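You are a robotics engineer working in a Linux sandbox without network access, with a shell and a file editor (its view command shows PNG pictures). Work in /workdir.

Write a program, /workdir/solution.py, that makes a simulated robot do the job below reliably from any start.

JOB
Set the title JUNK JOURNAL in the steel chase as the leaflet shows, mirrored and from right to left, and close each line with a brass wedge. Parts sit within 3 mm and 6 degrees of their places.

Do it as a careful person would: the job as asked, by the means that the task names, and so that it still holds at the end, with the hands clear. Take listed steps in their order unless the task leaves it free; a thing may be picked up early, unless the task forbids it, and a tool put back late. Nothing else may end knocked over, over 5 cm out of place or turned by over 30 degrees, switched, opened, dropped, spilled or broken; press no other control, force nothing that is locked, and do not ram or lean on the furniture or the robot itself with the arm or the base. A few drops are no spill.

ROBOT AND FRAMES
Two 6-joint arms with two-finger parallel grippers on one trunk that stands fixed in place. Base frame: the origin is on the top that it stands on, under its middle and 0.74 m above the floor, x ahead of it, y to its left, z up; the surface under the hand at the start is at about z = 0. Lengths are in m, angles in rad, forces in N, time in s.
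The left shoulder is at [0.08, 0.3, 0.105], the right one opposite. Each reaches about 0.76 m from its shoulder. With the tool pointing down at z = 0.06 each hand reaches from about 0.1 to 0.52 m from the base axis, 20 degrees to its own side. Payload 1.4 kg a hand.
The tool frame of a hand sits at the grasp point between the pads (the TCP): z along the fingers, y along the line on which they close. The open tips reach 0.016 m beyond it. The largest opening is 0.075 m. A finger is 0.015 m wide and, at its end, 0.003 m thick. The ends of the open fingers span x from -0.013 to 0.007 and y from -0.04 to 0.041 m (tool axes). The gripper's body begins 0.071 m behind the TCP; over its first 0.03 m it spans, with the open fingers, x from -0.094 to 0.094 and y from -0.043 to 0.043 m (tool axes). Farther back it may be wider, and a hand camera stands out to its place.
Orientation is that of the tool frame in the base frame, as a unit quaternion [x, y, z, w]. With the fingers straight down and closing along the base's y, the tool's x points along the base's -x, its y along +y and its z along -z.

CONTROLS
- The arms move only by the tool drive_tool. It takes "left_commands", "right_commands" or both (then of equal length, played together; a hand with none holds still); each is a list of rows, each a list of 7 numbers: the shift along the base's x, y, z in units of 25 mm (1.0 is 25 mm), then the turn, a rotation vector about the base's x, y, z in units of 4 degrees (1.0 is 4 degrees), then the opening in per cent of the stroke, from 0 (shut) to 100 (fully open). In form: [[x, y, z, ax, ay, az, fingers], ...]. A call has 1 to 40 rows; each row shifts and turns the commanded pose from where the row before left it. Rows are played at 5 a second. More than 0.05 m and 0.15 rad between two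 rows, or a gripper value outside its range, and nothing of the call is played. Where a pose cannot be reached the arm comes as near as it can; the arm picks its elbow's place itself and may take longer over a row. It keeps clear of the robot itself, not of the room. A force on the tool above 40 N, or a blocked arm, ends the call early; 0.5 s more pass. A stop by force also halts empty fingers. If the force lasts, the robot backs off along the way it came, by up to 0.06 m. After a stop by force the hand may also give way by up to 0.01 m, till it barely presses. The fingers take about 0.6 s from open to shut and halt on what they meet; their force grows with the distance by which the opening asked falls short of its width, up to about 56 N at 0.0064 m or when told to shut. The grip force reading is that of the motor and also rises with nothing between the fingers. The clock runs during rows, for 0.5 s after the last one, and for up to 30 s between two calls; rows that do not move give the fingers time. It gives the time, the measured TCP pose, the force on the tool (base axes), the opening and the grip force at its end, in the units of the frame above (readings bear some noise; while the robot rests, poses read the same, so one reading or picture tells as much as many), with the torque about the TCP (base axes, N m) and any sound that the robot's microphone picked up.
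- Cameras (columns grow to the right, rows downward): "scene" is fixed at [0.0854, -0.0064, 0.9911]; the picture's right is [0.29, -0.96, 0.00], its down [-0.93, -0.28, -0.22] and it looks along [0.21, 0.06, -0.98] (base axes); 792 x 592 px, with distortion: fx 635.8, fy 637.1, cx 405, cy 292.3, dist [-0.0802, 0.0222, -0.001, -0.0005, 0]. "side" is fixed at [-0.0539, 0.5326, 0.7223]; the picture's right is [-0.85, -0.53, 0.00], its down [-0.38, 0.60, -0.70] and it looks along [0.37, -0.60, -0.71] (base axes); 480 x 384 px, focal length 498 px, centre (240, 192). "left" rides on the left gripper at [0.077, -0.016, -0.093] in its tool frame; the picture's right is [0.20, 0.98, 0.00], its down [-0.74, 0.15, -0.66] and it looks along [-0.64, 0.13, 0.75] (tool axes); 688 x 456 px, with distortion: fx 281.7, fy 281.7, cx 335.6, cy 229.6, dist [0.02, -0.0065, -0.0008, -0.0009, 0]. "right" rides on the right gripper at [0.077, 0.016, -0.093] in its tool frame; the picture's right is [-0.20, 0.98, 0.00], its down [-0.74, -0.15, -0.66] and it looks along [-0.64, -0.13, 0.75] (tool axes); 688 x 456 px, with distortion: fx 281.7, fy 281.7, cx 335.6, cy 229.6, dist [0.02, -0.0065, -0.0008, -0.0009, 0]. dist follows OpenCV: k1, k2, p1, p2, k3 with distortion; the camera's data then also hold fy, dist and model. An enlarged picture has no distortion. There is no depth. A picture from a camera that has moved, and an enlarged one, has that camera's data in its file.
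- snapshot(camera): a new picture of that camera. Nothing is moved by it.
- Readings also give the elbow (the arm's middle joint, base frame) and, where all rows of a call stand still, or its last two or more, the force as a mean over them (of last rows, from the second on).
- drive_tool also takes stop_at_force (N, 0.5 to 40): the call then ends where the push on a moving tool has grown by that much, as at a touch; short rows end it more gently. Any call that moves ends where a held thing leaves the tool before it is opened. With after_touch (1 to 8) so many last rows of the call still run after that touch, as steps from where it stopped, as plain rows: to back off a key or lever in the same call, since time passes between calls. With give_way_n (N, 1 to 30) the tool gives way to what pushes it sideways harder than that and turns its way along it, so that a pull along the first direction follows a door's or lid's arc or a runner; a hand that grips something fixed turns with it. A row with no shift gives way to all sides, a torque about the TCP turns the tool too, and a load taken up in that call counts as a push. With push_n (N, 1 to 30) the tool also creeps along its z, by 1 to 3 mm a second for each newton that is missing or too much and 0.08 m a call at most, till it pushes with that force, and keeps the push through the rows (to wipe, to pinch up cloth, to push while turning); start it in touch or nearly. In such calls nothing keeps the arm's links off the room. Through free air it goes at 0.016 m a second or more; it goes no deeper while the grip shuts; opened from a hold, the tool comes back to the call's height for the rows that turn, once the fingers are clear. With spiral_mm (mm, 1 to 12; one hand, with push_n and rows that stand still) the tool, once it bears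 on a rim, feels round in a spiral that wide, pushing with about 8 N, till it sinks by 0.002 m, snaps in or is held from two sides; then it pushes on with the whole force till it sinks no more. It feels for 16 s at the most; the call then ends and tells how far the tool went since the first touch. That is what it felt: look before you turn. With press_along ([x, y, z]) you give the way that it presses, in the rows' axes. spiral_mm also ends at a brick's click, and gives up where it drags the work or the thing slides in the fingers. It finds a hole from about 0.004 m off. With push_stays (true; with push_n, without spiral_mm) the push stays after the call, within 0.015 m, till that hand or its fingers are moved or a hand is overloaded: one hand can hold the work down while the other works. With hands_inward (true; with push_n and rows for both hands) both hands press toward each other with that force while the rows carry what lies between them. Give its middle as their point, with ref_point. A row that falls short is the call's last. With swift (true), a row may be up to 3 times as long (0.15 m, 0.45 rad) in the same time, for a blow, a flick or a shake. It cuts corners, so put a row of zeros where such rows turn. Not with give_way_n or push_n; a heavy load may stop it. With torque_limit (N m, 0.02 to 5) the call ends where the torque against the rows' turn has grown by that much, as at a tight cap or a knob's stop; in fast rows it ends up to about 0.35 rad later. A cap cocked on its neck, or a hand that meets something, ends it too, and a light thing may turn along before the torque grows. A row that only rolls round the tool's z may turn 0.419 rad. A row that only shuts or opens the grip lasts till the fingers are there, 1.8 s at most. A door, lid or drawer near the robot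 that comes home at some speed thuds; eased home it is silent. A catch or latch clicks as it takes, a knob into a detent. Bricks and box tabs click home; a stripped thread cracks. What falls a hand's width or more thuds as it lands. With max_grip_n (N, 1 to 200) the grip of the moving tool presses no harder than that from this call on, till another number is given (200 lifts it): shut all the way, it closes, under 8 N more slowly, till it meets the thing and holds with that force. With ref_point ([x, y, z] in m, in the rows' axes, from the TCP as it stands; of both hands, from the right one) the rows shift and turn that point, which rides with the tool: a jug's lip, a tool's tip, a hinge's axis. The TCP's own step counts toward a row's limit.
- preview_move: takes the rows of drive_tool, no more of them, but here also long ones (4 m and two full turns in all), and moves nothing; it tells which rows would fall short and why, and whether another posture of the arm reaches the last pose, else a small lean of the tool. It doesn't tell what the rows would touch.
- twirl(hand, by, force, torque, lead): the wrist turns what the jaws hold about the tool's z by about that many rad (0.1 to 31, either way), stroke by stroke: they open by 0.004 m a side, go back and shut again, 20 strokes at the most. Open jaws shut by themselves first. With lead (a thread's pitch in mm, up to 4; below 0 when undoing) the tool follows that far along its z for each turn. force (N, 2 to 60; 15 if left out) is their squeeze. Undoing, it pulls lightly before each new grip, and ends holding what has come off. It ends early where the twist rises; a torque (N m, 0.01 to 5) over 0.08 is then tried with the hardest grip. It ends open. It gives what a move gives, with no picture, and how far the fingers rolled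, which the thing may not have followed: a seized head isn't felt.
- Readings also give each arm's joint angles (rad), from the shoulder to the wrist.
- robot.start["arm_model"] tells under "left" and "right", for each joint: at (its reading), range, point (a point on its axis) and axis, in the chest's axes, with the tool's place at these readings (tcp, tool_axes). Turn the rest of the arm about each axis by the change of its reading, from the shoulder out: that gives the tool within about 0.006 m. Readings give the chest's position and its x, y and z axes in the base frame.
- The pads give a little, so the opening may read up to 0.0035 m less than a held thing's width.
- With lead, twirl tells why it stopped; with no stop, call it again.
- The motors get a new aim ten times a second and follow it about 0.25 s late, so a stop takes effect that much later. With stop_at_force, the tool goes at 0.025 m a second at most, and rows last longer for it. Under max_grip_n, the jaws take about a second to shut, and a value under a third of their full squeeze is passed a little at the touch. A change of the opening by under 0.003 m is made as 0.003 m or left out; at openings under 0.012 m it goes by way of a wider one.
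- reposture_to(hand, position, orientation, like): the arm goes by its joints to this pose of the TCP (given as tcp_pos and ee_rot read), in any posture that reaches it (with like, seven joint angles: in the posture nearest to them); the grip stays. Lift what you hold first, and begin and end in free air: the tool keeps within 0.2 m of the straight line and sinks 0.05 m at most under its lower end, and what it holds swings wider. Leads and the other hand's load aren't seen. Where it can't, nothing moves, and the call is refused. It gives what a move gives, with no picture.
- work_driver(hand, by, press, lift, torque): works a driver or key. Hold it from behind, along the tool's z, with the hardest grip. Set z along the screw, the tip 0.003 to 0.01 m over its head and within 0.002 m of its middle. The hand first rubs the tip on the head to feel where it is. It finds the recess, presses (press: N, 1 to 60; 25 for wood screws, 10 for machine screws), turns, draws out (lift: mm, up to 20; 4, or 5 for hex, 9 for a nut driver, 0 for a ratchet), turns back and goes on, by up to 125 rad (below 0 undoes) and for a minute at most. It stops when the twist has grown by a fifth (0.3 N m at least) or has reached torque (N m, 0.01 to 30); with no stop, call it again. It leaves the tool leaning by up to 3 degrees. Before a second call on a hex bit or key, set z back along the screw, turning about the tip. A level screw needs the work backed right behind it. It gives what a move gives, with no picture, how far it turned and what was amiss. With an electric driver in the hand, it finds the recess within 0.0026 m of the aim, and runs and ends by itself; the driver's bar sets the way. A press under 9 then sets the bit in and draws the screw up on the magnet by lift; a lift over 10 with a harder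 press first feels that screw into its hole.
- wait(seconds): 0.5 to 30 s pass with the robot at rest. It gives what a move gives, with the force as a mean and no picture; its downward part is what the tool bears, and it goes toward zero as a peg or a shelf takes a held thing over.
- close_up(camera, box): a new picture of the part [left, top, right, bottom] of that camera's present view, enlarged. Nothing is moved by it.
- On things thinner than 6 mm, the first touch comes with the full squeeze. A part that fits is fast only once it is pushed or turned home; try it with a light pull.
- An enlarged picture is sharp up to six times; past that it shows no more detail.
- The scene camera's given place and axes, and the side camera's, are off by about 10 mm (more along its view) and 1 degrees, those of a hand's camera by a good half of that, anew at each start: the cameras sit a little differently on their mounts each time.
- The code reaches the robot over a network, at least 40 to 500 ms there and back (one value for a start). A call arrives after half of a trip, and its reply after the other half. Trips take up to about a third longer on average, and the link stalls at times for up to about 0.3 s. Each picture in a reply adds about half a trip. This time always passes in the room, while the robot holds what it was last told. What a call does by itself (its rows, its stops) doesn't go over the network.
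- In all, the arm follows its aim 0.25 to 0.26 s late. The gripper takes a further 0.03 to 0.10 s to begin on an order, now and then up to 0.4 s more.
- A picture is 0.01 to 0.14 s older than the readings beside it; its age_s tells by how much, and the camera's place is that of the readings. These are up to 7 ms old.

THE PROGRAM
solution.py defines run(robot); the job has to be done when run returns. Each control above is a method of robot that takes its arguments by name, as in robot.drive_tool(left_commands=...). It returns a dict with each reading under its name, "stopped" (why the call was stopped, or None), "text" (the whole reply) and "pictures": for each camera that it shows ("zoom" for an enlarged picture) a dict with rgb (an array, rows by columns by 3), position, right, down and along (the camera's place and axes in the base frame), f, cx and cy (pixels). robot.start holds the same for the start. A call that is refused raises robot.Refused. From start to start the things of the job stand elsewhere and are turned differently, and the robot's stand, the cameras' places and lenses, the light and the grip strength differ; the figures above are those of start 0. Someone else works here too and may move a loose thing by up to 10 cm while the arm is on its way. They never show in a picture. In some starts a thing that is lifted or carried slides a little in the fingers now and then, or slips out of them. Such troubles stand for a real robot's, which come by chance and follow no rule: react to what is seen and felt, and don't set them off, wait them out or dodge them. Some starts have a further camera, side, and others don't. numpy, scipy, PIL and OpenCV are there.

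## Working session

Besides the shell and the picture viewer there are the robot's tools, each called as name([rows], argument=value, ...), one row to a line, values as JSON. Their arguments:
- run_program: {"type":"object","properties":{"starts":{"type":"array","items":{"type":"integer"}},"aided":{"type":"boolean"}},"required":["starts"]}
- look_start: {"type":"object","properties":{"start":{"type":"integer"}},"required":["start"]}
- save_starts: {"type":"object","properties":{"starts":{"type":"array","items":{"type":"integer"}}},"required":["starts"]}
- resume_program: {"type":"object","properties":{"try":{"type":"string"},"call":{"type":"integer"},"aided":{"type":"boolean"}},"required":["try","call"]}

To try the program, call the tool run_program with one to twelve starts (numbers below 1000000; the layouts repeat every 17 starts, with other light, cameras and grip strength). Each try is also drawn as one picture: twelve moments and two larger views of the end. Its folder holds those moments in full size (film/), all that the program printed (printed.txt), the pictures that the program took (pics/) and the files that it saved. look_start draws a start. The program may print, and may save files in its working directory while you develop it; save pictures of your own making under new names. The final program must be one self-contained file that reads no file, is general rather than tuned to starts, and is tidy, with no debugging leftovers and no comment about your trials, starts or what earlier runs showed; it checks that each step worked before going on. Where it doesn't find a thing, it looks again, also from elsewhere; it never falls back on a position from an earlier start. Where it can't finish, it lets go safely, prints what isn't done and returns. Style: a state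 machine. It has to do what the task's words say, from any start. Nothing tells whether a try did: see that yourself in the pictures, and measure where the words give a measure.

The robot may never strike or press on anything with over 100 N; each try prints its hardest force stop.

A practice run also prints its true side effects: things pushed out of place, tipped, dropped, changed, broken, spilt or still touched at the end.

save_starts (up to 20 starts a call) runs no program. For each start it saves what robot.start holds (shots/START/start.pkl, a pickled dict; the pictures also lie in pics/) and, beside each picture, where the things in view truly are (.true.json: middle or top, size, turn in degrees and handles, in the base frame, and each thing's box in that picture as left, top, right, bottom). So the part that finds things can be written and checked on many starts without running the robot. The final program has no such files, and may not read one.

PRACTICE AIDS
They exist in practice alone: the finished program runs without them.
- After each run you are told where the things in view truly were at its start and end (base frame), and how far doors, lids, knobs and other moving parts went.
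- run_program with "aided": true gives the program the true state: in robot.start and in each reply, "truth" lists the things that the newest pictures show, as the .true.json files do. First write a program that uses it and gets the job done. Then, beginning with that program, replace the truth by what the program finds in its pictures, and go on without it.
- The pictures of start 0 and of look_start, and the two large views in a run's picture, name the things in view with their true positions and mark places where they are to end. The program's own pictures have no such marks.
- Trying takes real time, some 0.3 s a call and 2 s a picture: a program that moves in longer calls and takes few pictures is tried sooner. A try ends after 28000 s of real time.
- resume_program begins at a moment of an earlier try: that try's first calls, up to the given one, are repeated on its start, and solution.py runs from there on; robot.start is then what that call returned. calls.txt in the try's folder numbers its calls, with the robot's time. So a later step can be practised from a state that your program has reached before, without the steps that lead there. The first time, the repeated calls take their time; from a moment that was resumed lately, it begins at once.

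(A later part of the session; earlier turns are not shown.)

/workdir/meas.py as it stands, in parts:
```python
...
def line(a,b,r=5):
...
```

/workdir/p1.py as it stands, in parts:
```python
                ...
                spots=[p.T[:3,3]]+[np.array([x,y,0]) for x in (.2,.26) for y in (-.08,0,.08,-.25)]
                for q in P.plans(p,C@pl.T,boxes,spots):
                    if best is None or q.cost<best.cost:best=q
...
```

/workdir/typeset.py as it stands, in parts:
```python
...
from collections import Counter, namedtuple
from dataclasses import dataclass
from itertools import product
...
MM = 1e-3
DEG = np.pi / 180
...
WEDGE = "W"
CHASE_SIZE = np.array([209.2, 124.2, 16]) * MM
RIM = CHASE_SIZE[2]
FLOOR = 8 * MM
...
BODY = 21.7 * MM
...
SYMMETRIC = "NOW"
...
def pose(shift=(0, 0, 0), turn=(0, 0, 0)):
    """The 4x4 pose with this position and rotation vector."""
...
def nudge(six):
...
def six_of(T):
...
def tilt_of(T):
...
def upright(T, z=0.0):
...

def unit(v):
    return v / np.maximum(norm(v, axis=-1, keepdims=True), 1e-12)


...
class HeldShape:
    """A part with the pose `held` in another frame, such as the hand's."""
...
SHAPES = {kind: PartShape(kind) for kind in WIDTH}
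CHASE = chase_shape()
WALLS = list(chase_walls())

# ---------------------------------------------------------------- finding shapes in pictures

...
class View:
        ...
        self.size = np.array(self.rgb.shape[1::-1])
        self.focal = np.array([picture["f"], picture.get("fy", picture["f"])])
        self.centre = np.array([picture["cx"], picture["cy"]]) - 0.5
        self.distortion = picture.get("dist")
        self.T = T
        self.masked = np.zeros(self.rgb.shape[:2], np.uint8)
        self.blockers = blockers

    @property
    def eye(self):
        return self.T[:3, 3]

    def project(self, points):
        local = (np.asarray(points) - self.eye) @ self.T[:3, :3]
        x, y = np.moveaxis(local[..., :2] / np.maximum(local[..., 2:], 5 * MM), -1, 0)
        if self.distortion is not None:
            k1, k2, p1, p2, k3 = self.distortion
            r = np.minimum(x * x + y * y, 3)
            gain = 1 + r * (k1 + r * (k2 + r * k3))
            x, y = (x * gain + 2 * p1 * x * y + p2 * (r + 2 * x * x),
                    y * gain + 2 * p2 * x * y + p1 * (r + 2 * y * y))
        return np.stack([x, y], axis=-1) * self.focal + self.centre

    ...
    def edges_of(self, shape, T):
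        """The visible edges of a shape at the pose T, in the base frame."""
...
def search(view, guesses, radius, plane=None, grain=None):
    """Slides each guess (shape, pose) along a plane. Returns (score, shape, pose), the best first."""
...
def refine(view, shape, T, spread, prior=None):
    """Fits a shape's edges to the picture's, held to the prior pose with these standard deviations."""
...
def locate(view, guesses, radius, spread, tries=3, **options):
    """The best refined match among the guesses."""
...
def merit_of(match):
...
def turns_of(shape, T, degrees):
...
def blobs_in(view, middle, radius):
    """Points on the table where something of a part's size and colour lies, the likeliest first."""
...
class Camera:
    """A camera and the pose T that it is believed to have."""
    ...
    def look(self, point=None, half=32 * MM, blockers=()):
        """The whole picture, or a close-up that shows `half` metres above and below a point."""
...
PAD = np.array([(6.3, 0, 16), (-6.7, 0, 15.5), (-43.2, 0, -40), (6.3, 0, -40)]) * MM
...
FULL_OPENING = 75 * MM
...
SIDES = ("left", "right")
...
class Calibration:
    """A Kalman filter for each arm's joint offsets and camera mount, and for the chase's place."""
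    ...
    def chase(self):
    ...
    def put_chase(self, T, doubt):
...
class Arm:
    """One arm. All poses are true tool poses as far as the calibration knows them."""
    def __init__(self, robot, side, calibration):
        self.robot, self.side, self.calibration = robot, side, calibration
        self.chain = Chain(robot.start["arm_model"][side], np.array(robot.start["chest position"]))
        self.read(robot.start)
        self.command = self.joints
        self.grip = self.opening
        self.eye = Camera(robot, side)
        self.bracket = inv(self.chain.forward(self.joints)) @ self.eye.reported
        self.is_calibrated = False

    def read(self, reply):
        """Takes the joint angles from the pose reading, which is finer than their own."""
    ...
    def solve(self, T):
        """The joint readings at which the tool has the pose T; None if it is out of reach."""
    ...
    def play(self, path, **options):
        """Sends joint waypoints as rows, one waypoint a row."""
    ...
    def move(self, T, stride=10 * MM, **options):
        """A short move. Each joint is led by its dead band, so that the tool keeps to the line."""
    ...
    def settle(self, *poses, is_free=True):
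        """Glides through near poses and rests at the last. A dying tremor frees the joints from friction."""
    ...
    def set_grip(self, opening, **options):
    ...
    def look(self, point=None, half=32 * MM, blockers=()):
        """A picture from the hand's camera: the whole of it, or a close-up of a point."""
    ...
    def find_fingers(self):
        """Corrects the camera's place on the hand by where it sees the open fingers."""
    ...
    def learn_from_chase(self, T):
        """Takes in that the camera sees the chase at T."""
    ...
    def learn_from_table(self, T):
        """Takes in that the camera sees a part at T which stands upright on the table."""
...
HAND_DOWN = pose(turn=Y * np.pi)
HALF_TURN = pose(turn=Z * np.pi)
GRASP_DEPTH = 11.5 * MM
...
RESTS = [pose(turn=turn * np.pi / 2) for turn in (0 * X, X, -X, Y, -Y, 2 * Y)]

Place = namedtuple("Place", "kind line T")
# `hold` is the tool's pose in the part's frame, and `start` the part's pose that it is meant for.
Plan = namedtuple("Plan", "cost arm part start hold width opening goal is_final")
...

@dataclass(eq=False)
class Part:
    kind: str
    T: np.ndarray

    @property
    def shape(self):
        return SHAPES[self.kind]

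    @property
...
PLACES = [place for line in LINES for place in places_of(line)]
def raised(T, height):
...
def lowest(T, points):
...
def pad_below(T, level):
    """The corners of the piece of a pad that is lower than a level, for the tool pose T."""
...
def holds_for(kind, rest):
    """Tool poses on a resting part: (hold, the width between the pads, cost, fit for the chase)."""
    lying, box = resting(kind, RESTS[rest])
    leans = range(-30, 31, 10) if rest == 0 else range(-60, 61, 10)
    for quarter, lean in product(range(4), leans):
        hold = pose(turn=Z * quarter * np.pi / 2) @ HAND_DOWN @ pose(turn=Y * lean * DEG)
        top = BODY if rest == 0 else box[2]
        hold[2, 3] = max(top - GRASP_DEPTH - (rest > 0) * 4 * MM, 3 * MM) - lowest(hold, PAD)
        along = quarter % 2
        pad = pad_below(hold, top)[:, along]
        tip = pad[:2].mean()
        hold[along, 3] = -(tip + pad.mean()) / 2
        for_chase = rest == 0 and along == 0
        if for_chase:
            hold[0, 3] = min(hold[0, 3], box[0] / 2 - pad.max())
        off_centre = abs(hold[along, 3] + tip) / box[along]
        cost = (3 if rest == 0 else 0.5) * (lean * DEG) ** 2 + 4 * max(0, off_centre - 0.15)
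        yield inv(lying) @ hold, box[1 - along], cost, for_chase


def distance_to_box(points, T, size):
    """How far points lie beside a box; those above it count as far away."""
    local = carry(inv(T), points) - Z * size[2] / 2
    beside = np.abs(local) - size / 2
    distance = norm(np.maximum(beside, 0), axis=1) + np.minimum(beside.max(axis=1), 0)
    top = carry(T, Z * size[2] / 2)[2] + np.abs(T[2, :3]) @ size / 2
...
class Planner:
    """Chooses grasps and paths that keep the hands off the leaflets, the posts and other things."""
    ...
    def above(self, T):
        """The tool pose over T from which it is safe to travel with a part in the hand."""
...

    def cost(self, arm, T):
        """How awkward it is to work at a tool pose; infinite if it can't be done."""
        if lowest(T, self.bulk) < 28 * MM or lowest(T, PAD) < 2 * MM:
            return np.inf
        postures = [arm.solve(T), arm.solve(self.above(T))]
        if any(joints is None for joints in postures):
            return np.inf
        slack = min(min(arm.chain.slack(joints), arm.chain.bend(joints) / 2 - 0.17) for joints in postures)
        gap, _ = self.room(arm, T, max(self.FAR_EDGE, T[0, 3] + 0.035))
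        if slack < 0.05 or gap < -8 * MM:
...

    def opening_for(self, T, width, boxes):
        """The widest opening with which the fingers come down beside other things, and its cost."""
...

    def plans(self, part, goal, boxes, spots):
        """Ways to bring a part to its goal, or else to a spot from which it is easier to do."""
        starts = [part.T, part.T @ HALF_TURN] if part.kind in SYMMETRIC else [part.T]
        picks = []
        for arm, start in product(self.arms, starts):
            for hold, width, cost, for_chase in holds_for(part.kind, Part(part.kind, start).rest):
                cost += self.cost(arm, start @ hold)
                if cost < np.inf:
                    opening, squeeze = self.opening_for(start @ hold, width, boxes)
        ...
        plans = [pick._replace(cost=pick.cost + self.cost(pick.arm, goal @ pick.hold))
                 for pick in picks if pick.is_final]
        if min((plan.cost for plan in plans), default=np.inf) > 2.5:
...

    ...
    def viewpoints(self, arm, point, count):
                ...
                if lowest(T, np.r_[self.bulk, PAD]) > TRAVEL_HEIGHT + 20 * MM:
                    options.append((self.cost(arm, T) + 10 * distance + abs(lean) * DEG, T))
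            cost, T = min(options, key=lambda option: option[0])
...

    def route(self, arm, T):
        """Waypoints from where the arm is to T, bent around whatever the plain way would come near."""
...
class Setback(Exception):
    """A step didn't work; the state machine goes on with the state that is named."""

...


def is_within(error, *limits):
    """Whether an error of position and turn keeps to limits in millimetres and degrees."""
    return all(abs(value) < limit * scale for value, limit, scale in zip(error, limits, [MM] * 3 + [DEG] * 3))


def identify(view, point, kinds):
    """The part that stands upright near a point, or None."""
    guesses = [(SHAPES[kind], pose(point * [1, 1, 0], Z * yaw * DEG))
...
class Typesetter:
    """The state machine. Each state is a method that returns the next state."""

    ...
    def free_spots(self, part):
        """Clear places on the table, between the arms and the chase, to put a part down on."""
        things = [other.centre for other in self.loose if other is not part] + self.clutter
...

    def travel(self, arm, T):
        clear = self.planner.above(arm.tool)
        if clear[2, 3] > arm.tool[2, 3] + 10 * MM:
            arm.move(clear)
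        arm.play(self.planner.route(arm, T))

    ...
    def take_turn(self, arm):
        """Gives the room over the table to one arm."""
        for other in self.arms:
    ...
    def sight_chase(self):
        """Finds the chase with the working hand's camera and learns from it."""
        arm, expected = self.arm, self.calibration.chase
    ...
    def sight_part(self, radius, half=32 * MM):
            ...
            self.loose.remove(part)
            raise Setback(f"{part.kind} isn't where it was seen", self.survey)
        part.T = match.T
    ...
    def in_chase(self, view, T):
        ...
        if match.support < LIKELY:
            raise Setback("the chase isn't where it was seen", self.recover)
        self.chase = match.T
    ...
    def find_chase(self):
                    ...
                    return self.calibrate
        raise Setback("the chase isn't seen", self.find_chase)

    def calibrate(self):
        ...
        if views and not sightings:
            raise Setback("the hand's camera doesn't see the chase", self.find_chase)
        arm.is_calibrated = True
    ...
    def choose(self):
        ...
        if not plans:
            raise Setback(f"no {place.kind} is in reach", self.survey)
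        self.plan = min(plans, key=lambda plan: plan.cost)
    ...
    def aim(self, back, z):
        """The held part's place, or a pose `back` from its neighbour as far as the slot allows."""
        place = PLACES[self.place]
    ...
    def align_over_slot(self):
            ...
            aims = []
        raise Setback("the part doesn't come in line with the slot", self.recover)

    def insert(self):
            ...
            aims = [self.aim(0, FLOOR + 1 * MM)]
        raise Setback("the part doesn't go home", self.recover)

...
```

View /workdir/pics/layouts.png

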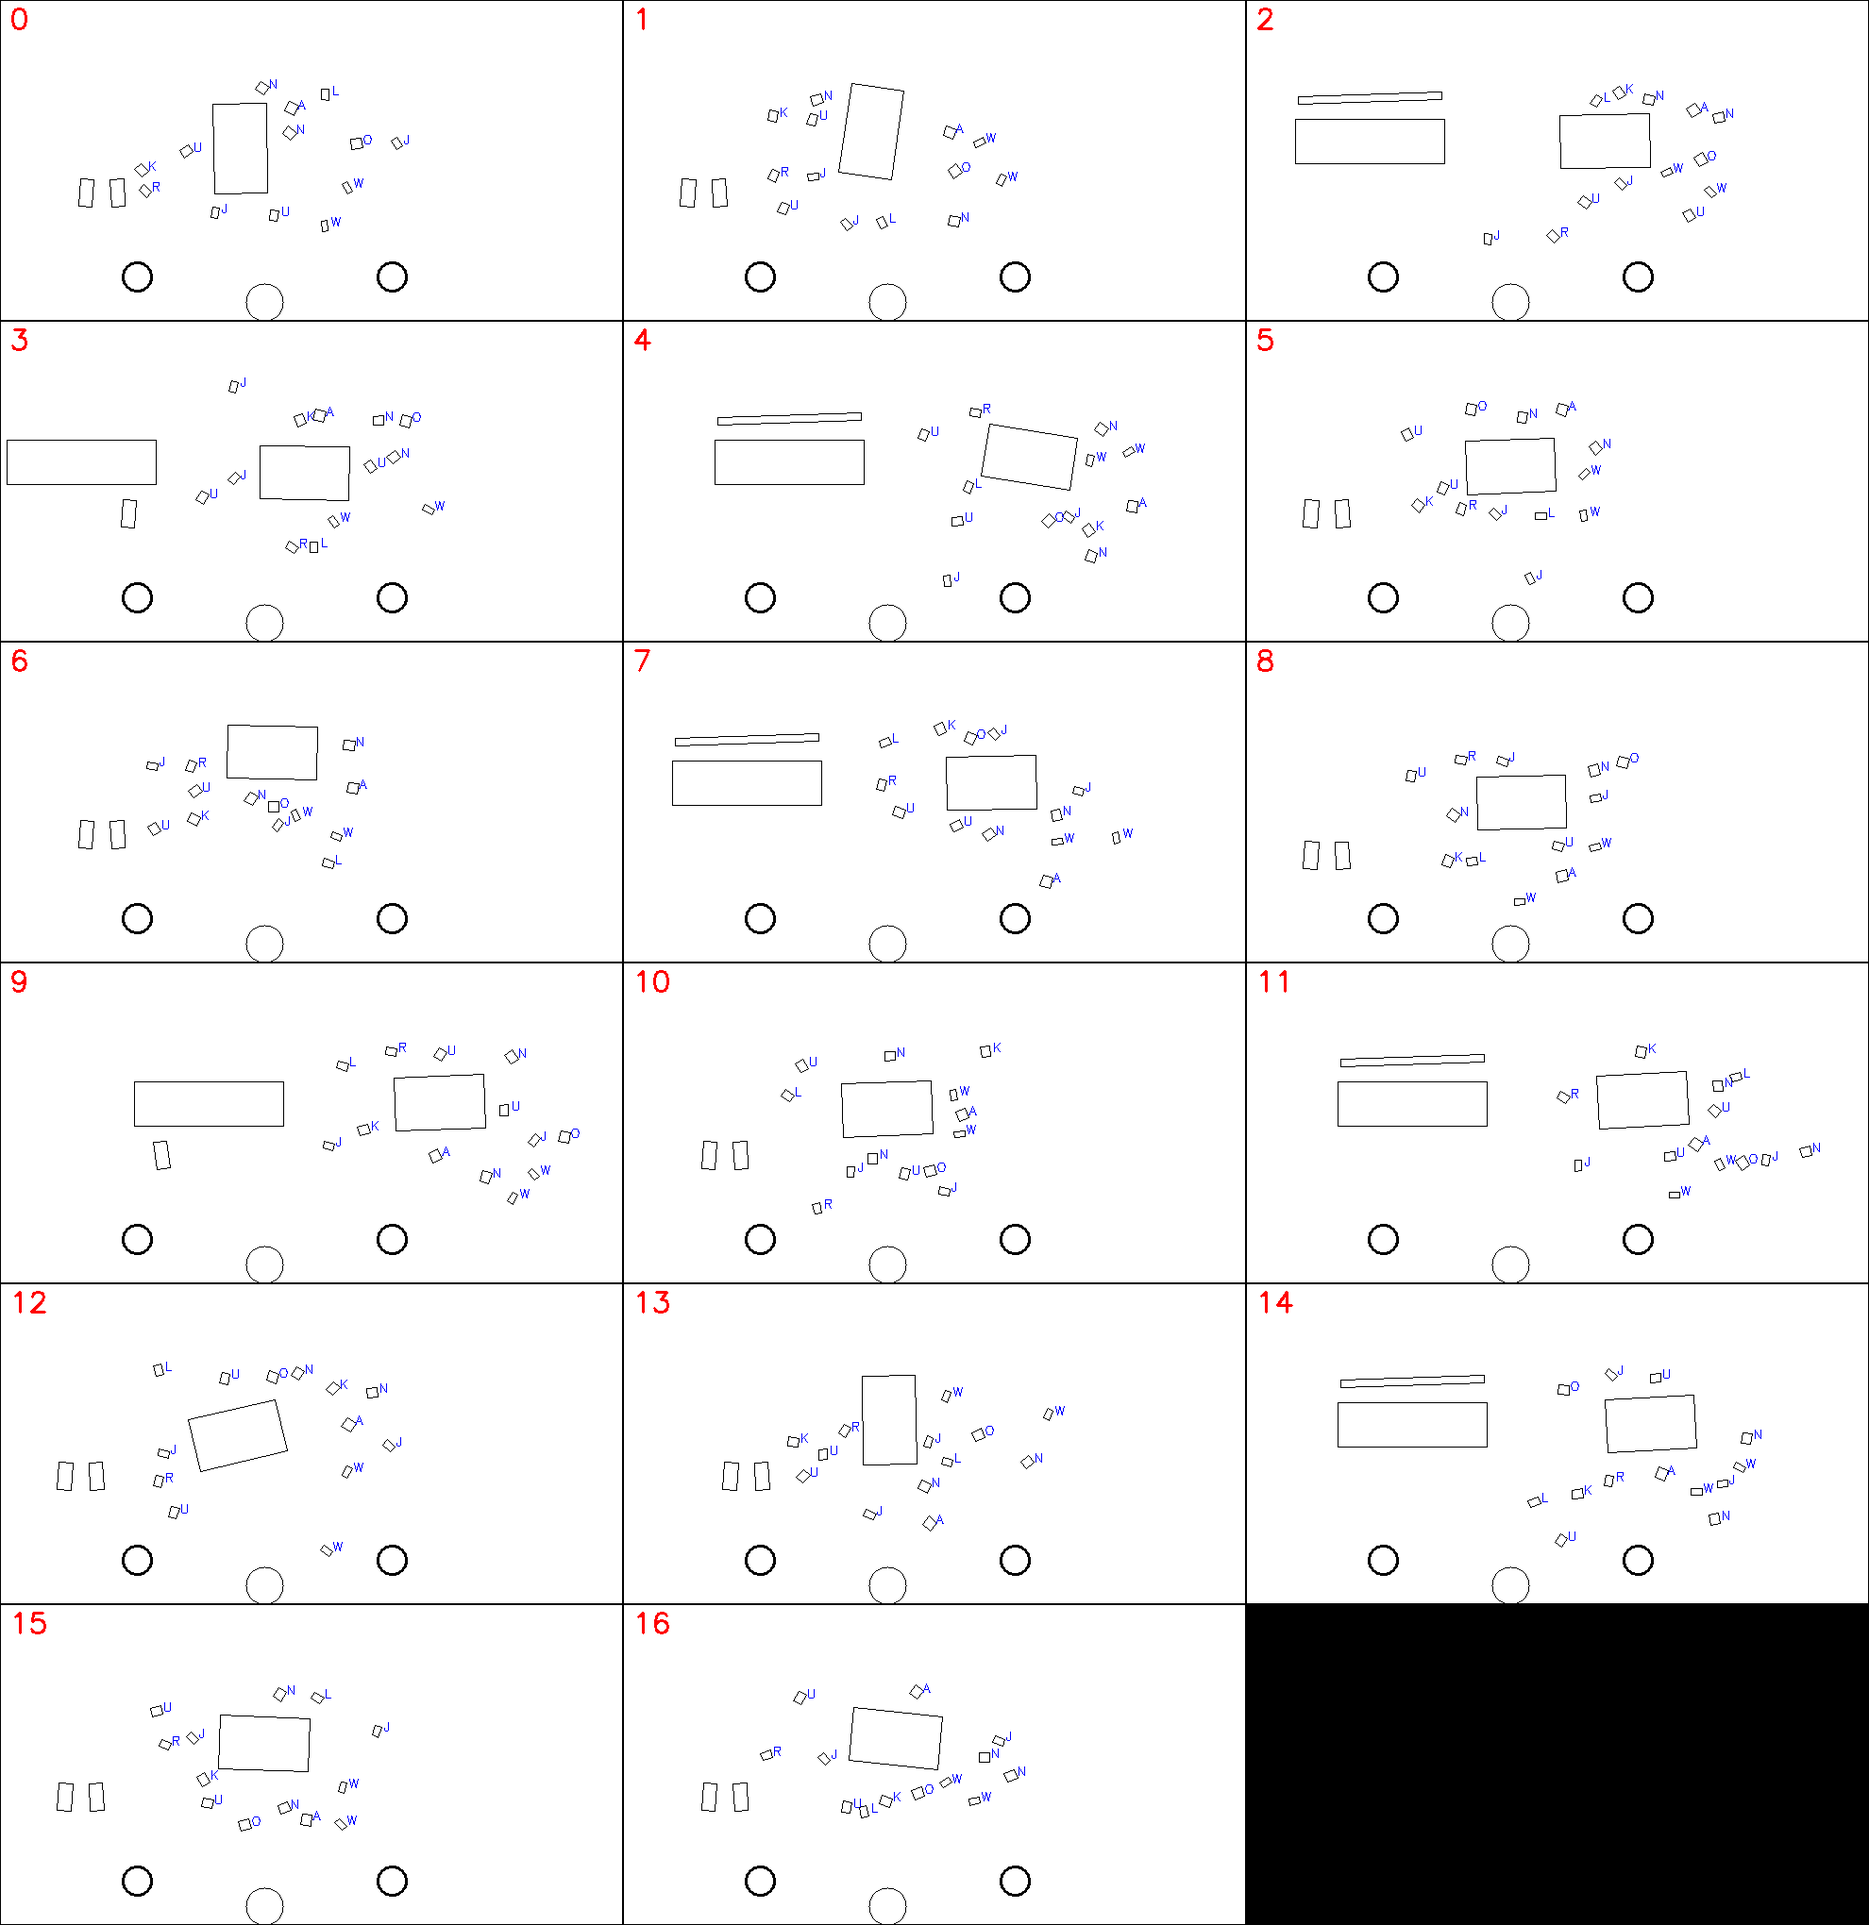

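```bash
cd /workdir && cat > src/65_bench.py <<'EOF'


# ---------------------------------------------------------------- what lies on the bench

SURE = 0.72
LIKELY = 0.6
# How far a fit may stray from its guess: along, then about, the shape's own axes.
ON_TABLE = [5 * MM, 5 * MM, 6 * MM, 2 * DEG, 2 * DEG, 6 * DEG]
IN_SLOT = [3 * MM, 1 * MM, 0.03 * MM, 0.1 * DEG, 0.1 * DEG, 3 * DEG]
ANYHOW = [8 * MM] * 3 + [8 * DEG] * 3


def is_within(error, *limits):
    """Whether an error of position and turn keeps to limits in millimetres and degrees."""
    return all(abs(value) < limit * scale for value, limit, scale in zip(error, limits, [MM] * 3 + [DEG] * 3))


def identify(view, point):
    """The part that stands upright near a point, or None."""
    guesses = [(SHAPES[kind], pose(point * [1, 1, 0], Z * yaw * DEG))
               for kind in WIDTH for yaw in range(0, 180 if kind in SYMMETRIC else 360, 10)]
    matches = [refine(view, shape, T, ON_TABLE) for _, shape, T in search(view, guesses, 14 * MM)[:8]]
    matches = [match for match in matches if match.support > SURE and match.seen > 0.5]
    return max(matches, key=lambda match: match.support + 0.2 * (match.shape.kind != WEDGE), default=None)


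def evidence(view, match):
    """The length of confirmed edge less that of unconfirmed edge, in model points."""
    return (2 * match.support - 1) * len(view.edges_of(match.shape, match.T).points)


def find_box(view, point, kinds):
    """The best fit of a part that lies or leans in any way near a point."""
    turns = [pose(turn=Z * yaw * DEG) @ pose(turn=X * tilt * DEG) @ pose(turn=axis * np.pi / 2)
             for axis in (0 * X, Y, Z) for tilt in range(0, 360, 15) for yaw in range(0, 180, 12)]
    guesses = [(SHAPES[kind], pose(point) @ turn @ pose(-Z * BODY / 2)) for kind in kinds for turn in turns]
    matches = [refine(view, shape, T, ANYHOW) for _, shape, T in search(view, guesses, 16 * MM, pose(point))[:25]]
    return max(matches, key=lambda match: evidence(view, match))


def readings_of(views, box, kinds):
    """The ways in which a part can fill a box, each fitted to every view; the best confirmed first."""
    readings = []
    for kind, rest, quarter in product(kinds, RESTS, range(4)):
        T = box.T @ pose(Z * BODY / 2, Z * quarter * np.pi / 2) @ rest @ pose(-Z * BODY / 2)
        plane = pose(carry(T, Z * BODY / 2))
        readings.append([locate(view, [(SHAPES[kind], T)], 6 * MM, ANYHOW, plane=plane) for view in views])
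    return sorted(readings, key=lambda matches: -sum(map(evidence, views, matches)))


class Bench:
    """The chase, the parts that are seated in it (in its frame), the loose parts, and other things."""

    def __init__(self):
        self.chase = np.eye(4)
        self.seated = {}
        self.loose = []
        self.clutter = []

    @property
    def empty(self):
        return [place for place in PLACES if place not in self.seated]

    @property
    def missing(self):
        return Counter(place.kind for place in self.empty) - Counter(part.kind for part in self.loose)

    def boxes(self, but=None):
        """The boxes of the parts, but for one loose part or place."""
        seated = [Part(place.kind, self.chase @ T) for place, T in self.seated.items() if place is not but]
        return [part.box for part in self.loose + seated if part is not but]

    def obstacles(self, but=None):
        return self.boxes(but) + [(self.chase @ T, size) for T, size in WALLS]

    def explains(self, point):
        return any(norm((point - carry(T, Z * BODY / 2))[:2]) < 18 * MM for T, _ in self.boxes())

    def is_on_chase(self, part):
        return np.all(np.abs(carry(inv(self.chase), part.centre)[:2]) < CHASE_SIZE[:2] / 2)

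    def is_in_slot(self, T, place):
        """Whether a part at T stands in the slot so that it only has to be slid to its place."""
        return is_within(six_of(inv(self.chase @ place.T) @ T), 10, 3, 5, 10, 10, 12)

    def unseat(self, place):
        self.loose.append(Part(place.kind, self.chase @ self.seated.pop(place)))

    def free_spots(self, part):
        """Clear places on the table, between the arms and the chase, to put a part down on."""
        things = [other.centre for other in self.loose if other is not part] + self.clutter
        grid = [np.array([x, y, 0]) for x in np.arange(0.18, 0.4, 0.035)
                for y in self.chase[1, 3] * 0.7 + np.arange(-0.21, 0.22, 0.035)]
        free = [spot for spot in [part.T[:3, 3] * [1, 1, 0], *grid]
                if all(norm((spot - thing)[:2]) > 60 * MM for thing in things)
                and distance_to_box(spot[None], self.chase, CHASE_SIZE) > 45 * MM]
        spots = []
        for spot in sorted(free, key=lambda spot: norm(spot - part.centre) + abs(spot[0] - 0.24)):
            if all(norm(spot - other) > 0.08 for other in spots):
                spots.append(spot)
        return spots[:7]

    def fit_chase(self, view, more_boxes=()):
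        """Corrects the chase's pose by a close-up."""
        view.blockers = [*self.boxes(), *more_boxes]
        match = locate(view, [(CHASE, self.chase)], 4 * MM, [1.5 * MM] * 3 + [0.25 * DEG] * 3, grain=MM)
        if merit_of(match) > 0.45:
            self.chase = match.T
        return merit_of(match) > 0.45

    def fit_seated(self, view, place):
        """The pose in the chase at which a close-up shows a place's part standing, or None."""
        view.blockers = self.obstacles(place)
        guesses = turns_of(SHAPES[place.kind], self.chase @ place.T, (-4, 0, 4))
        match = locate(view, guesses, 9 * MM, IN_SLOT, tries=2)
        return inv(self.chase) @ match.T if match.support > LIKELY and match.seen > 0.35 else None
EOF
cat > src/70_job.py <<'EOF'


# ---------------------------------------------------------------- the job

PARKS = (1.5, 1.05, 1.9)
ASIDE = 4 * MM
PATIENCE = 14
UNSLIPPED = [0.1 * MM, 0.3 * MM, 0.1 * MM, 0.1 * DEG, 0.2 * DEG, 0.1 * DEG]
SLIPPED = [3 * MM, 0.1 * MM, 5 * MM, 0.1 * DEG, 30 * DEG, 0.1 * DEG]


class Setback(Exception):
    """A step didn't work; the state machine goes on with the state that is named."""

    def __init__(self, reason, state):
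        super().__init__(reason)
        self.state = state


def sits_well(T, place):
    return is_within(six_of(inv(place.T) @ T), 2.1, 2, 1, 1, 1, 4.5)


class Typesetter:
    """The state machine. Each state is a method that returns the next state."""

    def __init__(self, robot):
        self.robot = robot
        self.calibration = Calibration()
        self.arms = [Arm(robot, side, self.calibration) for side in SIDES]
        self.cameras = [Camera(robot, name) for name in ("scene", "side") if name in robot.start["pictures"]]
        self.planner = Planner(self.arms)
        self.bench = Bench()
        self.arm = self.arms[0]
        self.plan = None
        self.held = None
        self.misfits = 0
        self.leads = []
        self.lost_at = None
        self.setbacks = Counter()

    def run(self):
        state = self.find_chase
        try:
            while state and self.setbacks[self.place] < PATIENCE:
                try:
                    state = state()
                except (Setback, Interrupted, self.robot.Refused) as trouble:
                    print(f"{state.__name__}: {trouble}")
                    self.setbacks[self.place] += 1
                    state = trouble.state if isinstance(trouble, Setback) else self.recover
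        finally:
            self.finish()

    @property
    def place(self):
        """The first place that is still empty."""
        return next(iter(self.bench.empty), None)

    @property
    def in_hand(self):
        """The held part's box, as a list that may be empty."""
        return [] if self.held is None else [(self.arm.tool @ self.held, self.plan.part.shape.size)]

    # Moves that several states share

    def nearest_arm(self, point):
        return min(self.arms, key=lambda arm: norm(arm.chain.points[0] - point))

    def travel(self, arm, T):
        clear = self.planner.above(arm.tool)
        if clear[2, 3] > arm.tool[2, 3] + 10 * MM:
            outward = unit((clear[:3, 3] - arm.chain.points[0]) * [1, 1, 0])
            lifts = (pose(outward * shift * MM) @ clear for shift in (0, -10, 10, -25, 25))
            arm.move(next((lift for lift in lifts if arm.solve(lift) is not None), clear))
        arm.play(self.planner.route(arm, T))

    def park(self, arm, angle=PARKS[0]):
        swivel = arm.chain.points[0] * [1, 1, 0]
        T = pose(swivel, Z * np.sign(swivel[1]) * angle) @ pose([0.24, 0, 0.13]) @ HAND_DOWN
        if norm(arm.tool[:3, 3] - T[:3, 3]) > 0.04:
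            self.travel(arm, T)

    def take_turn(self, arm):
        """Gives the room over the table to one arm."""
        for other in self.arms:
            if other is not arm:
                self.park(other)
        self.arm = arm

    def tour(self, arm, point, count):
        """Takes the open hand to viewpoints all round a point, and yields at each."""
        self.take_turn(arm)
        viewpoints = self.planner.viewpoints(arm, point, count)
        if viewpoints and norm(arm.solve(viewpoints[-1]) - arm.joints) < norm(arm.solve(viewpoints[0]) - arm.joints):
            viewpoints.reverse()
        for T in viewpoints:
            self.travel(arm, T)
            if arm.grip < FULL_OPENING:
                arm.set_grip(FULL_OPENING)
            yield

    def steer(self, *aims):
        """Glides the held part through poses in the chase's frame. Returns the pose that it is seen in."""
        bench = self.bench
        self.arm.settle(*(bench.chase @ aim @ inv(self.held) for aim in aims), is_free=aims[-1][2, 3] > RIM)
        if not bench.fit_chase(self.sight_held(), self.in_hand):
            raise Setback("the chase isn't where it was seen", self.recover)
        return inv(bench.chase) @ self.arm.tool @ self.held

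    def aim(self, back, z):
        """The held part's place, or a pose `back` from its neighbour as far as the slot allows."""
        place = self.place
        x = place.T[0, 3] + 0.2 * MM * (place.kind != WEDGE)
        last = (WIDTH[place.kind] / 2 - place.line.half_length + 1.2 * MM) if z < RIM + 5 * MM else -1
        return pose([max(x - back, min(x, last)), place.line.y, z])

    def let_go(self):
        """Opens the fingers and lifts them off. Returns the part's pose."""
        arm = self.arm
        T, self.held = arm.tool @ self.held, None
        arm.set_grip(arm.opening + 9 * MM)
        arm.move(raised(arm.tool, 25 * MM), stride=5 * MM)
        return T

    # Looks that several states share

    def sight_chase(self):
        """Finds the chase with the working hand's camera and learns from it."""
        arm, bench = self.arm, self.bench
        bench.chase = self.calibration.chase
        view = arm.look(blockers=bench.boxes() + self.in_hand)
        spread = [10 * MM] * 3 + [3 * DEG] * 3
        match = locate(view, turns_of(CHASE, bench.chase, range(-8, 9, 2)), 50 * MM, spread)
        if merit_of(match) < LIKELY:
            match = locate(view, turns_of(CHASE, bench.chase, range(0, 360, 3)), 0.15, spread)
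        if merit_of(match) < LIKELY:
            return False
        seen = inv(arm.camera) @ match.T
        if not arm.learn_from_chase(match.T):
            self.calibration.put_chase(match.T, 10 * MM)
        bench.chase = arm.camera @ seen
        return True

    def sight_part(self, part, radius, half=32 * MM):
        """Finds a loose part near where it is expected."""
        view = self.arm.look(part.centre, half, self.bench.obstacles(part))
        spread = ON_TABLE if tilt_of(part.T) < 6 * DEG else ANYHOW
        match = locate(view, turns_of(part.shape, part.T, range(-10, 11, 5)), radius, spread,
                       plane=pose(part.centre))
        if merit_of(match) < LIKELY:
            self.bench.loose.remove(part)
            self.lost_at = part.centre
            raise Setback(f"{part.kind} isn't where it was seen", self.survey)
        part.T = match.T

    def sight_held(self):
        """Measures how the part sits in the fingers. It lies in shadow there, so a slip must be plain."""
        tool, shape = self.arm.tool, HeldShape(self.plan.part.shape, self.held)
        view = self.arm.look(carry(tool @ self.held, Z * BODY / 2), 50 * MM, self.bench.obstacles())
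        match = refine(view, shape, tool, UNSLIPPED)
        if match.support < 0.8:
            guesses = [(shape, tool @ pose(Z * depth * MM, Y * turn * DEG))
                       for turn in range(-45, 46, 5) for depth in (0, 6)]
            across = pose(tool[:3, 3] - view.eye) @ view.T
            slips = [refine(view, shape, T, SLIPPED, tool) for _, _, T in search(view, guesses, 8 * MM, across)[:5]]
            slip = max(slips, key=lambda fit: merit_of(fit) * is_pinched(inv(fit.T @ self.held) @ tool, shape.shape))
            if merit_of(slip) > max(match.support + 0.15, 0.55):
                match = slip
        self.held = inv(tool) @ match.T @ self.held
        return view

    def align(self, camera):
        """Corrects a fixed camera's pose, once, by where it sees the chase."""
        bench = self.bench
        if camera.T is camera.reported:
            view = camera.look(bench.chase[:3, 3], 0.16, bench.boxes())
            match = locate(view, turns_of(CHASE, bench.chase, range(-4, 5, 2)), 60 * MM, [0.02] * 6)
            if merit_of(match) > SURE:
                camera.T = bench.chase @ inv(match.T) @ camera.T

    def search_with(self, camera, earlier, unknown):
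        """Names the things that a fixed camera sees. Those that it can't name join `unknown`."""
        bench = self.bench
        blobs = [point for point in blobs_in(camera.look(), bench.chase[:3, 3], 0.5) if 0.05 < point[0] < 0.62]
        for point in blobs[:30]:
            if not bench.missing or bench.explains(point) or (self.lost_at is not None and is_near(point, bench.clutter)):
                continue
            same = [part for part in earlier if is_near(point, [part.centre])]
            match = None if same else identify(camera.look(point), point)
            is_plain = match and (match.shape.kind != WEDGE or self.lost_at is None and point[0] < Planner.FAR_EDGE)
            if same or is_plain:
                bench.loose.append(same[0] if same else Part(match.shape.kind, upright(match.T)))
            elif not is_near(point, unknown):
                unknown.insert(0 if match else len(unknown), point)

    # States that find things

    def find_chase(self):
        guesses = [(CHASE, pose([0.38, -0.1, 0], Z * yaw * DEG)) for yaw in range(0, 360, 4)]
        for angle in PARKS:
            for arm in self.arms:
                self.park(arm, angle)
            for camera in self.cameras:
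                match = locate(camera.look(), guesses, 0.45, [0.02] * 5 + [0.1], tries=4, grain=3 * MM)
                if merit_of(match) > LIKELY:
                    self.calibration.put_chase(match.T, 25 * MM)
                    self.arm = self.nearest_arm(match.T[:3, 3])
                    return self.calibrate
        raise Setback("the chase isn't seen", self.find_chase)

    def calibrate(self):
        arm, sightings = self.arm, []
        for _ in self.tour(arm, self.calibration.chase[:3, 3], 5):
            arm.knows_fingers = arm.knows_fingers or arm.find_fingers()
            sightings.append(self.sight_chase())
        if sightings and not any(sightings):
            raise Setback("the hand's camera doesn't see the chase", self.find_chase)
        arm.is_calibrated = True
        return self.choose if self.bench.loose or self.bench.seated else self.survey

    def survey(self):
        bench, unknown = self.bench, []
        earlier, bench.loose, bench.chase = bench.loose, [], self.calibration.chase
        for angle in PARKS:
            for arm in self.arms:
                self.park(arm, angle)
            for camera in self.cameras:
                if bench.missing:
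                    self.align(camera)
                    self.search_with(camera, earlier, unknown)
            unknown = [point for point in unknown if not bench.explains(point)]
            if not bench.missing or self.lost_at is not None and is_near(self.lost_at, unknown, 0.12):
                break
        bench.loose += [part for part in earlier if part.kind in bench.missing and not bench.explains(part.centre)]
        if self.lost_at is None:
            bench.clutter = unknown
        else:
            unknown = sorted(unknown, key=lambda point: norm(point - self.lost_at))[:2] + [self.lost_at * [1, 1, 0]]
        sweep = [bench.chase[:3, 3] * Y + [x, y, 0] for x in (0.2, 0.42) for y in (0, -0.22, 0.22)]
        self.leads = unknown[:3] + sweep
        return self.choose

    def examine(self):
        """Looks closely and from all sides at what lies at the next lead."""
        bench, arm, point = self.bench, self.arm, self.leads.pop(0)
        views, reading = [], None
        for _ in self.tour(arm, point, 4):
            if not views:
                blobs = [blob for blob in blobs_in(arm.look(), point, 0.17)
                         if not bench.explains(blob) and not is_near(blob, self.examined, 20 * MM)]
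                if not blobs:
                    continue
                point = min(blobs, key=lambda blob: norm(blob - point))
                self.examined.append(point)
            views.append(arm.look(point, 40 * MM, bench.obstacles()))
            box = reading[0] if reading else find_box(views[-1], point, bench.missing)
            if merit_of(box) < 0.5:
                break
            reading = readings_of(views, box, bench.missing)[0]
            part = Part(reading[-1].shape.kind, max(reading, key=merit_of).T)
            point = part.centre
            if part.kind != WEDGE and merit_of(reading[-1]) > SURE and unit(views[-1].eye - point) @ part.T[:3, 2] > 0.4:
                break
        if reading and max(map(merit_of, reading)) > SURE:
            bench.loose.append(part)
        return self.choose

    def inspect(self):
        """Looks at the seated parts from several sides, and takes back those that don't sit well."""
        bench = self.bench
        if not bench.seated:
            return self.survey if bench.missing else self.choose
        middle, poses, views = self.calibration.chase[:3, 3], {place: [] for place in bench.seated}, 0
        for _ in self.tour(self.nearest_arm(middle), middle, 4):
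            if self.sight_chase():
                view = self.arm.look(carry(bench.chase, Z * RIM), 85 * MM)
                views += bench.fit_chase(view)
                for place in poses:
                    T = bench.fit_seated(view, place)
                    poses[place] += [] if T is None else [six_of(T)]
        if not views:
            raise Setback("the hand's camera doesn't see the chase", self.find_chase)
        for place, found in poses.items():
            if not found:
                self.lost_at = carry(bench.chase, bench.seated.pop(place)[:3, 3])
                continue
            bench.seated[place] = nudge(np.median(found, axis=0))
            if not sits_well(bench.seated[place], place):
                bench.unseat(place)
        state = self.survey if bench.missing else self.choose
        if len(bench.seated) < len(poses):
            raise Setback("a part doesn't sit in its place", state)
        return state

    # States that move parts

    def choose(self):
        bench, place = self.bench, self.place
        if place is None:
            return None
        bench.chase = self.calibration.chase
        if bench.missing and self.leads:
            self.arm = self.nearest_arm(self.leads[0])
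            return self.examine if self.arm.is_calibrated else self.calibrate
        self.leads, self.examined = [], []
        parts = self.next_parts()
        plans = [plan for part in parts
                 for plan in self.planner.plans(part, bench.chase @ place.T, bench.obstacles(part),
                                                bench.free_spots(part), part.kind == place.kind)]
        if not plans:
            bench.loose = [part for part in bench.loose if part not in parts]
            self.setbacks[place] += 3
            raise Setback(f"no {place.kind} is in reach", self.survey)
        self.plan = min(plans, key=lambda plan: plan.cost)
        self.plan.part.T, self.misfits = self.plan.start, 0
        self.take_turn(self.plan.arm)
        return self.approach if self.arm.is_calibrated else self.calibrate

    def next_parts(self):
        """The parts to choose from: one that only needs sliding, else one that is in the way, else the next."""
        bench, place = self.bench, self.place
        right = [part for part in bench.loose if part.kind == place.kind]
        standing = [part for part in right if any(bench.is_in_slot(T, place) for T in part.twins)]
        if standing:
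            return standing
        for later in PLACES[PLACES.index(place):]:
            if later.line is place.line and later in bench.seated:
                bench.unseat(later)
        return [part for part in bench.loose if bench.is_on_chase(part)] or right

    def approach(self):
        arm, plan, part = self.arm, self.plan, self.plan.part
        self.travel(arm, self.planner.above(part.T @ plan.hold), plan.opening)
        self.sight_part(part, 20 * MM, 45 * MM)
        if tilt_of(part.T) < 5 * DEG and not self.bench.is_on_chase(part):
            seen = inv(arm.camera) @ part.T
            arm.learn_from_table(part.T)
            part.T = arm.camera @ seen
        if arm.solve(part.T @ plan.hold) is None:
            raise Setback(f"{part.kind} needs another grasp", self.choose)
        return self.grasp

    def grasp(self):
        arm, plan, part = self.arm, self.plan, self.plan.part
        gate = GRASP_DEPTH + 8 * MM
        arm.move(raised(part.T @ plan.hold, gate))
        if plan.opening < plan.width + 15 * MM:
            arm.settle(raised(part.T @ plan.hold, gate))
            self.sight_part(part, 6 * MM)
        for slack in (1, 1, 1.3, 2):
            arm.settle(part.T @ plan.hold)
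            self.sight_part(part, 6 * MM)
            if is_within((part.T @ plan.hold - arm.tool)[:3, 3] / slack, 1.6, 1.6, 2.2):
                break
        else:
            raise Setback(f"the fingers don't come down beside {part.kind}", self.survey)
        error = six_of(inv(arm.tool) @ part.T @ plan.hold)
        self.held = nudge(error * [1, 0, 1, 0, 1, 0]) @ inv(plan.hold)
        self.bench.loose.remove(part)
        arm.set_grip(0)
        if not -4.5 * MM < arm.opening - plan.width < 2.5 * MM:
            self.lost_at = self.let_go()[:3, 3]
            raise Setback(f"the fingers didn't close on {part.kind}", self.survey)
        if plan.is_final and self.bench.is_in_slot(part.T, self.place):
            return self.slide_home
        return self.carry if plan.is_final else self.set_down

    def carry(self):
        goal = self.calibration.chase @ pose(-X * ASIDE) @ self.place.T
        self.travel(self.arm, self.planner.above(goal @ inv(self.held)))
        if not self.sight_chase():
            raise Setback("the chase isn't seen", self.recover)
        self.sight_held()
        return self.line_up

    def line_up(self):
        aim = self.aim(ASIDE, RIM + 3.5 * MM)
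        way = [self.aim(ASIDE, FLOOR + BODY + 8 * MM), self.aim(ASIDE, RIM + 6 * MM)]
        for slack in (1, 1, 1, 1.3, 1.3, 1.6):
            if not self.planner.can_set(self.arm, self.plan.part.shape, self.bench.chase @ aim, inv(self.held)):
                self.misfits = 9
                raise Setback("the part has slipped too far to be set", self.recover)
            error = six_of(inv(aim) @ self.steer(*way, aim))
            if is_within(error / slack, 1.0, 0.7, 3.5, 2.5, 2.5, 1.5):
                return self.lower
            way = []
        raise Setback("the part doesn't come in line with the slot", self.recover)

    def lower(self):
        seen = self.steer(self.aim(ASIDE, FLOOR + 2 * MM), self.aim(0, FLOOR + MM), self.aim(0, FLOOR - MM))
        if seen[2, 3] > FLOOR + 5 * MM:
            raise Setback("the part doesn't enter the slot", self.recover)
        return self.release if self.is_home(seen, 1) else self.slide_home

    def is_home(self, T, slack):
        return is_within(six_of(inv(self.aim(0, FLOOR)) @ T), slack, 1.6, 1.5 * slack, 4, 4, 4)

    def slide_home(self):
        """Leads the part by what it lags, so that it comes to rest in its place and on the floor."""
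        lead = np.zeros(3)
        for slack in (1, 1, 1.4, 1.8):
            seen = self.steer(pose(lead) @ self.aim(0, FLOOR + MM), pose(lead) @ self.aim(0, FLOOR - MM))
            if self.is_home(seen, slack):
                return self.release
            lead += np.clip(0.6 * (self.aim(0, FLOOR) - seen)[:3, 3] * [1, 0, 1], -1.5 * MM, 1.5 * MM)
        raise Setback("the part doesn't go home", self.recover)

    def release(self):
        bench, place = self.bench, self.place
        bench.seated[place] = place.T
        view = self.arm.look(carry(self.let_go(), Z * BODY / 2), 65 * MM)
        seen = bench.fit_seated(view, place) if bench.fit_chase(view) else None
        if seen is None or not sits_well(seen, place):
            return self.inspect
        bench.seated[place] = seen
        return self.choose if bench.empty else self.inspect

    def set_down(self):
        arm, goal = self.arm, self.plan.goal
        self.travel(arm, self.planner.above(goal @ inv(self.held)))
        self.sight_held()
        arm.move(raised(goal @ inv(self.held), 5 * MM))
        arm.settle(raised(goal @ inv(self.held), -1.5 * MM), is_free=False)
        if (arm.tool @ self.held - goal)[2, 3] > 7 * MM:
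            self.bench.clutter.append(goal[:3, 3])
            raise Setback("something lies on the spot", self.recover)
        part = Part(self.plan.part.kind, self.let_go())
        self.bench.loose.append(part)
        self.sight_part(part, 8 * MM)
        return self.inspect if self.misfits else self.choose

    def recover(self):
        """Tries the chase again, or finds a spot to put the part down on, or notes where it was lost."""
        arm, plan = self.arm, self.plan
        if self.held is None:
            return self.inspect
        arm.set_grip(0)
        if arm.opening < 8 * MM:
            self.lost_at, self.held = carry(arm.tool @ self.held, Z * BODY / 2), None
            return self.inspect
        self.misfits += 1
        if plan.is_final and self.misfits < 3:
            return self.carry
        detours = self.planner.detours(plan.part, [plan._replace(cost=0, hold=inv(self.held))],
                                       self.bench.chase @ self.place.T, self.bench.free_spots(plan.part))
        put_back = plan._replace(cost=99, goal=plan.start, is_final=False)
        self.plan = min([put_back, *detours], key=lambda plan: plan.cost)
        return self.set_down

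    def finish(self):
        """Puts down what is still held, takes the hands clear, and tells what isn't done."""
        troubles = Setback, Interrupted, self.robot.Refused
        if self.held is not None:
            with suppress(*troubles):
                self.misfits = 9
                if self.recover() == self.set_down:
                    self.set_down()
        if self.held is not None:
            with suppress(*troubles):
                self.arm.move(raised(self.arm.tool, -(self.arm.tool @ self.held)[2, 3]), stop_at_force=6)
            with suppress(*troubles):
                self.let_go()
        for arm in self.arms:
            with suppress(*troubles):
                self.park(arm)
        left = [f"{place.kind} of {place.line.text}" for place in self.bench.empty]
        print("Not set: " + ", ".join(left) if left else "Both lines are set and wedged.")


def run(robot):
    Typesetter(robot).run()
EOF
python - <<'EOF'
def sub(path, old, new):
    s=open(path).read()
    assert old in s, (path, old)
    open(path,'w').write(s.replace(old,new,1))
sub('src/10_head.py',"from dataclasses","from contextlib import suppress\nfrom dataclasses")
sub('src/10_head.py',"""def unit(v):""","""def is_near(point, others, distance=12 * MM):
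    return any(norm((point - other)[:2]) < distance for other in others)


def unit(v):""")
sub('src/50_arm.py',"        self.is_calibrated = False\n","        self.knows_fingers = self.is_calibrated = False\n")
J='src/70_job.py'
sub(J,"def travel(self, arm, T):\n","def travel(self, arm, T, opening=None):\n")
sub(J,"        arm.play(self.planner.route(arm, T))","        arm.grip = opening or arm.grip\n        arm.play(self.planner.route(arm, T))")
sub(J,"        self.leads = []\n","        self.leads, self.examined = [], []\n")
P='src/60_plan.py'
sub(P,'''Place = namedtuple("Place", "kind line T")
''','')
sub(P,'''@dataclass(eq=False)
class Part:''','''@dataclass(eq=False)
class Place:
    kind: str
    line: Line
    T: np.ndarray


@dataclass(eq=False)
class Part:''')
sub(P,'''    @property
    def rest(self):''','''    @property
    def twins(self):
        """The poses in which the part looks as it does."""
        return [self.T, self.T @ HALF_TURN] if self.kind in SYMMETRIC else [self.T]

    @property
    def rest(self):''')
sub(P,'''    for quarter, lean in product(range(4), leans):
        hold = pose(turn=Z * quarter * np.pi / 2) @ HAND_DOWN @ pose(turn=Y * lean * DEG)
        top = BODY if rest == 0 else box[2]
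        hold[2, 3] = max(top - GRASP_DEPTH - (rest > 0) * 4 * MM, 3 * MM) - lowest(hold, PAD)
''','''    depths = [GRASP_DEPTH] if rest == 0 else [GRASP_DEPTH + 4 * MM, GRASP_DEPTH - 4 * MM]
    for quarter, lean, depth in product(range(4), leans, depths):
        hold = pose(turn=Z * quarter * np.pi / 2) @ HAND_DOWN @ pose(turn=Y * lean * DEG)
        top = BODY if rest == 0 else box[2]
        hold[2, 3] = max(top - depth, 3 * MM) - lowest(hold, PAD)
''')
sub(P,'''        cost = (3 if rest == 0 else 0.5) * (lean * DEG) ** 2 + 4 * max(0, off_centre - 0.15)
        yield inv(lying) @ hold, box[1 - along], cost, for_chase
''','''        cost = (3 if rest == 0 else 0.5) * (lean * DEG) ** 2 + 4 * max(0, off_centre - 0.15)
        yield inv(lying) @ hold, box[1 - along], cost + (depth < GRASP_DEPTH), for_chase


def is_pinched(hold, shape):
    """Whether the tips of the pads lie on a part's side."""
    tip = carry(hold, PAD[:2].mean(axis=0) - 2 * MM * Z)
    return np.all(np.abs(tip - Z * BODY / 2) < shape.size / 2 + 3 * MM)
''')
sub(P,'''    def cost(self, arm, T):
        """How awkward it is to work at a tool pose; infinite if it can't be done."""''','''    def cost(self, arm, T, is_at_thing=True):
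        """How awkward a tool pose is; infinite if it can't be taken. No leaflet stands where a thing lies."""''')
sub(P,"max(self.FAR_EDGE, T[0, 3] + 0.035))","max(self.FAR_EDGE, is_at_thing * (T[0, 3] + 0.035)))")
sub(P,"options.append((self.cost(arm, T) + 10","options.append((self.cost(arm, T, False) + 10")
sub(P,'''    def opening_for(self''','''    def can_set(self, arm, shape, goal, hold):
        """Whether a part that is held like that can be set at its goal, clear of the rim and its neighbour."""
        overhang = pad_below(hold, BODY)[:, 0].max() - shape.size[0] / 2
        return overhang < 3.5 * MM and lowest(hold, PAD) > RIM - FLOOR - MM and arm.solve(goal @ hold) is not None

    def opening_for(self''')
sub(P,'''    def plans(self, part, goal, boxes, spots):''','''    def plans(self, part, goal, boxes, spots, is_due):''')
sub(P,'''        starts = [part.T, part.T @ HALF_TURN] if part.kind in SYMMETRIC else [part.T]
''','')
sub(P,"product(self.arms, starts):","product(self.arms, part.twins):")
sub(P,"cost += self.cost(arm, start @ hold)\n","cost += self.cost(arm, start @ hold) + 0.02 * norm(six_of(inv(start) @ goal)[3:])\n")
sub(P,"for pick in picks if pick.is_final]","for pick in picks if pick.is_final and is_due]")
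EOF
./build.sh && sed -i 's/P.plans(p,C@pl.T,boxes,spots)/P.plans(p,C@pl.T,boxes,spots,True)/' p1.py && python p1.py | head -4; python -m pyflakes typeset.py 2>&1 | head
```

```text
0 Jr+30/0.8 Ur+20/0.8 Nl+20/0.4 Kl+0/0.1 Wr+20/0.4 Jr+20/0.4 Or+20/0.4 U~l+0/3.0 Ul+10/0.1 R~l+0/3.2 Rl+10/0.1 Nl+30/0.8 Ar+10/0.1 Lr+10/0.1 Wl+20/0.4 2s
1 Jl+0/0.0 Ul+10/0.1 Nr+10/0.1 Kl+10/0.2 Wr+20/0.7 Jr+10/0.3 Or+20/0.4 Ul+0/0.0 Rl+0/0.0 Nl+10/0.1 A~r+0/3.4 Al+10/0.1 Ll+10/0.3 W~r+0/4.1 Wl+20/0.7 1s
2 Jr+0/0.0 Ur+0/0.0 Nr+10/0.1 Kr+10/0.1 Wr+0/0.0 Jr+10/0.1 Or+0/0.0 Ur+0/0.1 Rr+0/0.0 Nr+10/0.1 Ar+10/0.3 Lr+10/0.4 Wr+0/0.0 1s
3 Jl+30/1.1 Ur+0/0.0 Nr+0/0.0 Kr+0/0.5 Wr+0/0.0 J~l+30/4.3 Jr+0/0.0 Or+0/0.0 Ul+20/0.4 Rr+0/0.0 Nr+10/0.1 A~r+10/3.0 Ar+0/0.1 L~l+0/2.9 Lr+0/0.1 Wr+0/0.0 1s
python3.13: No module named pyflakes
```

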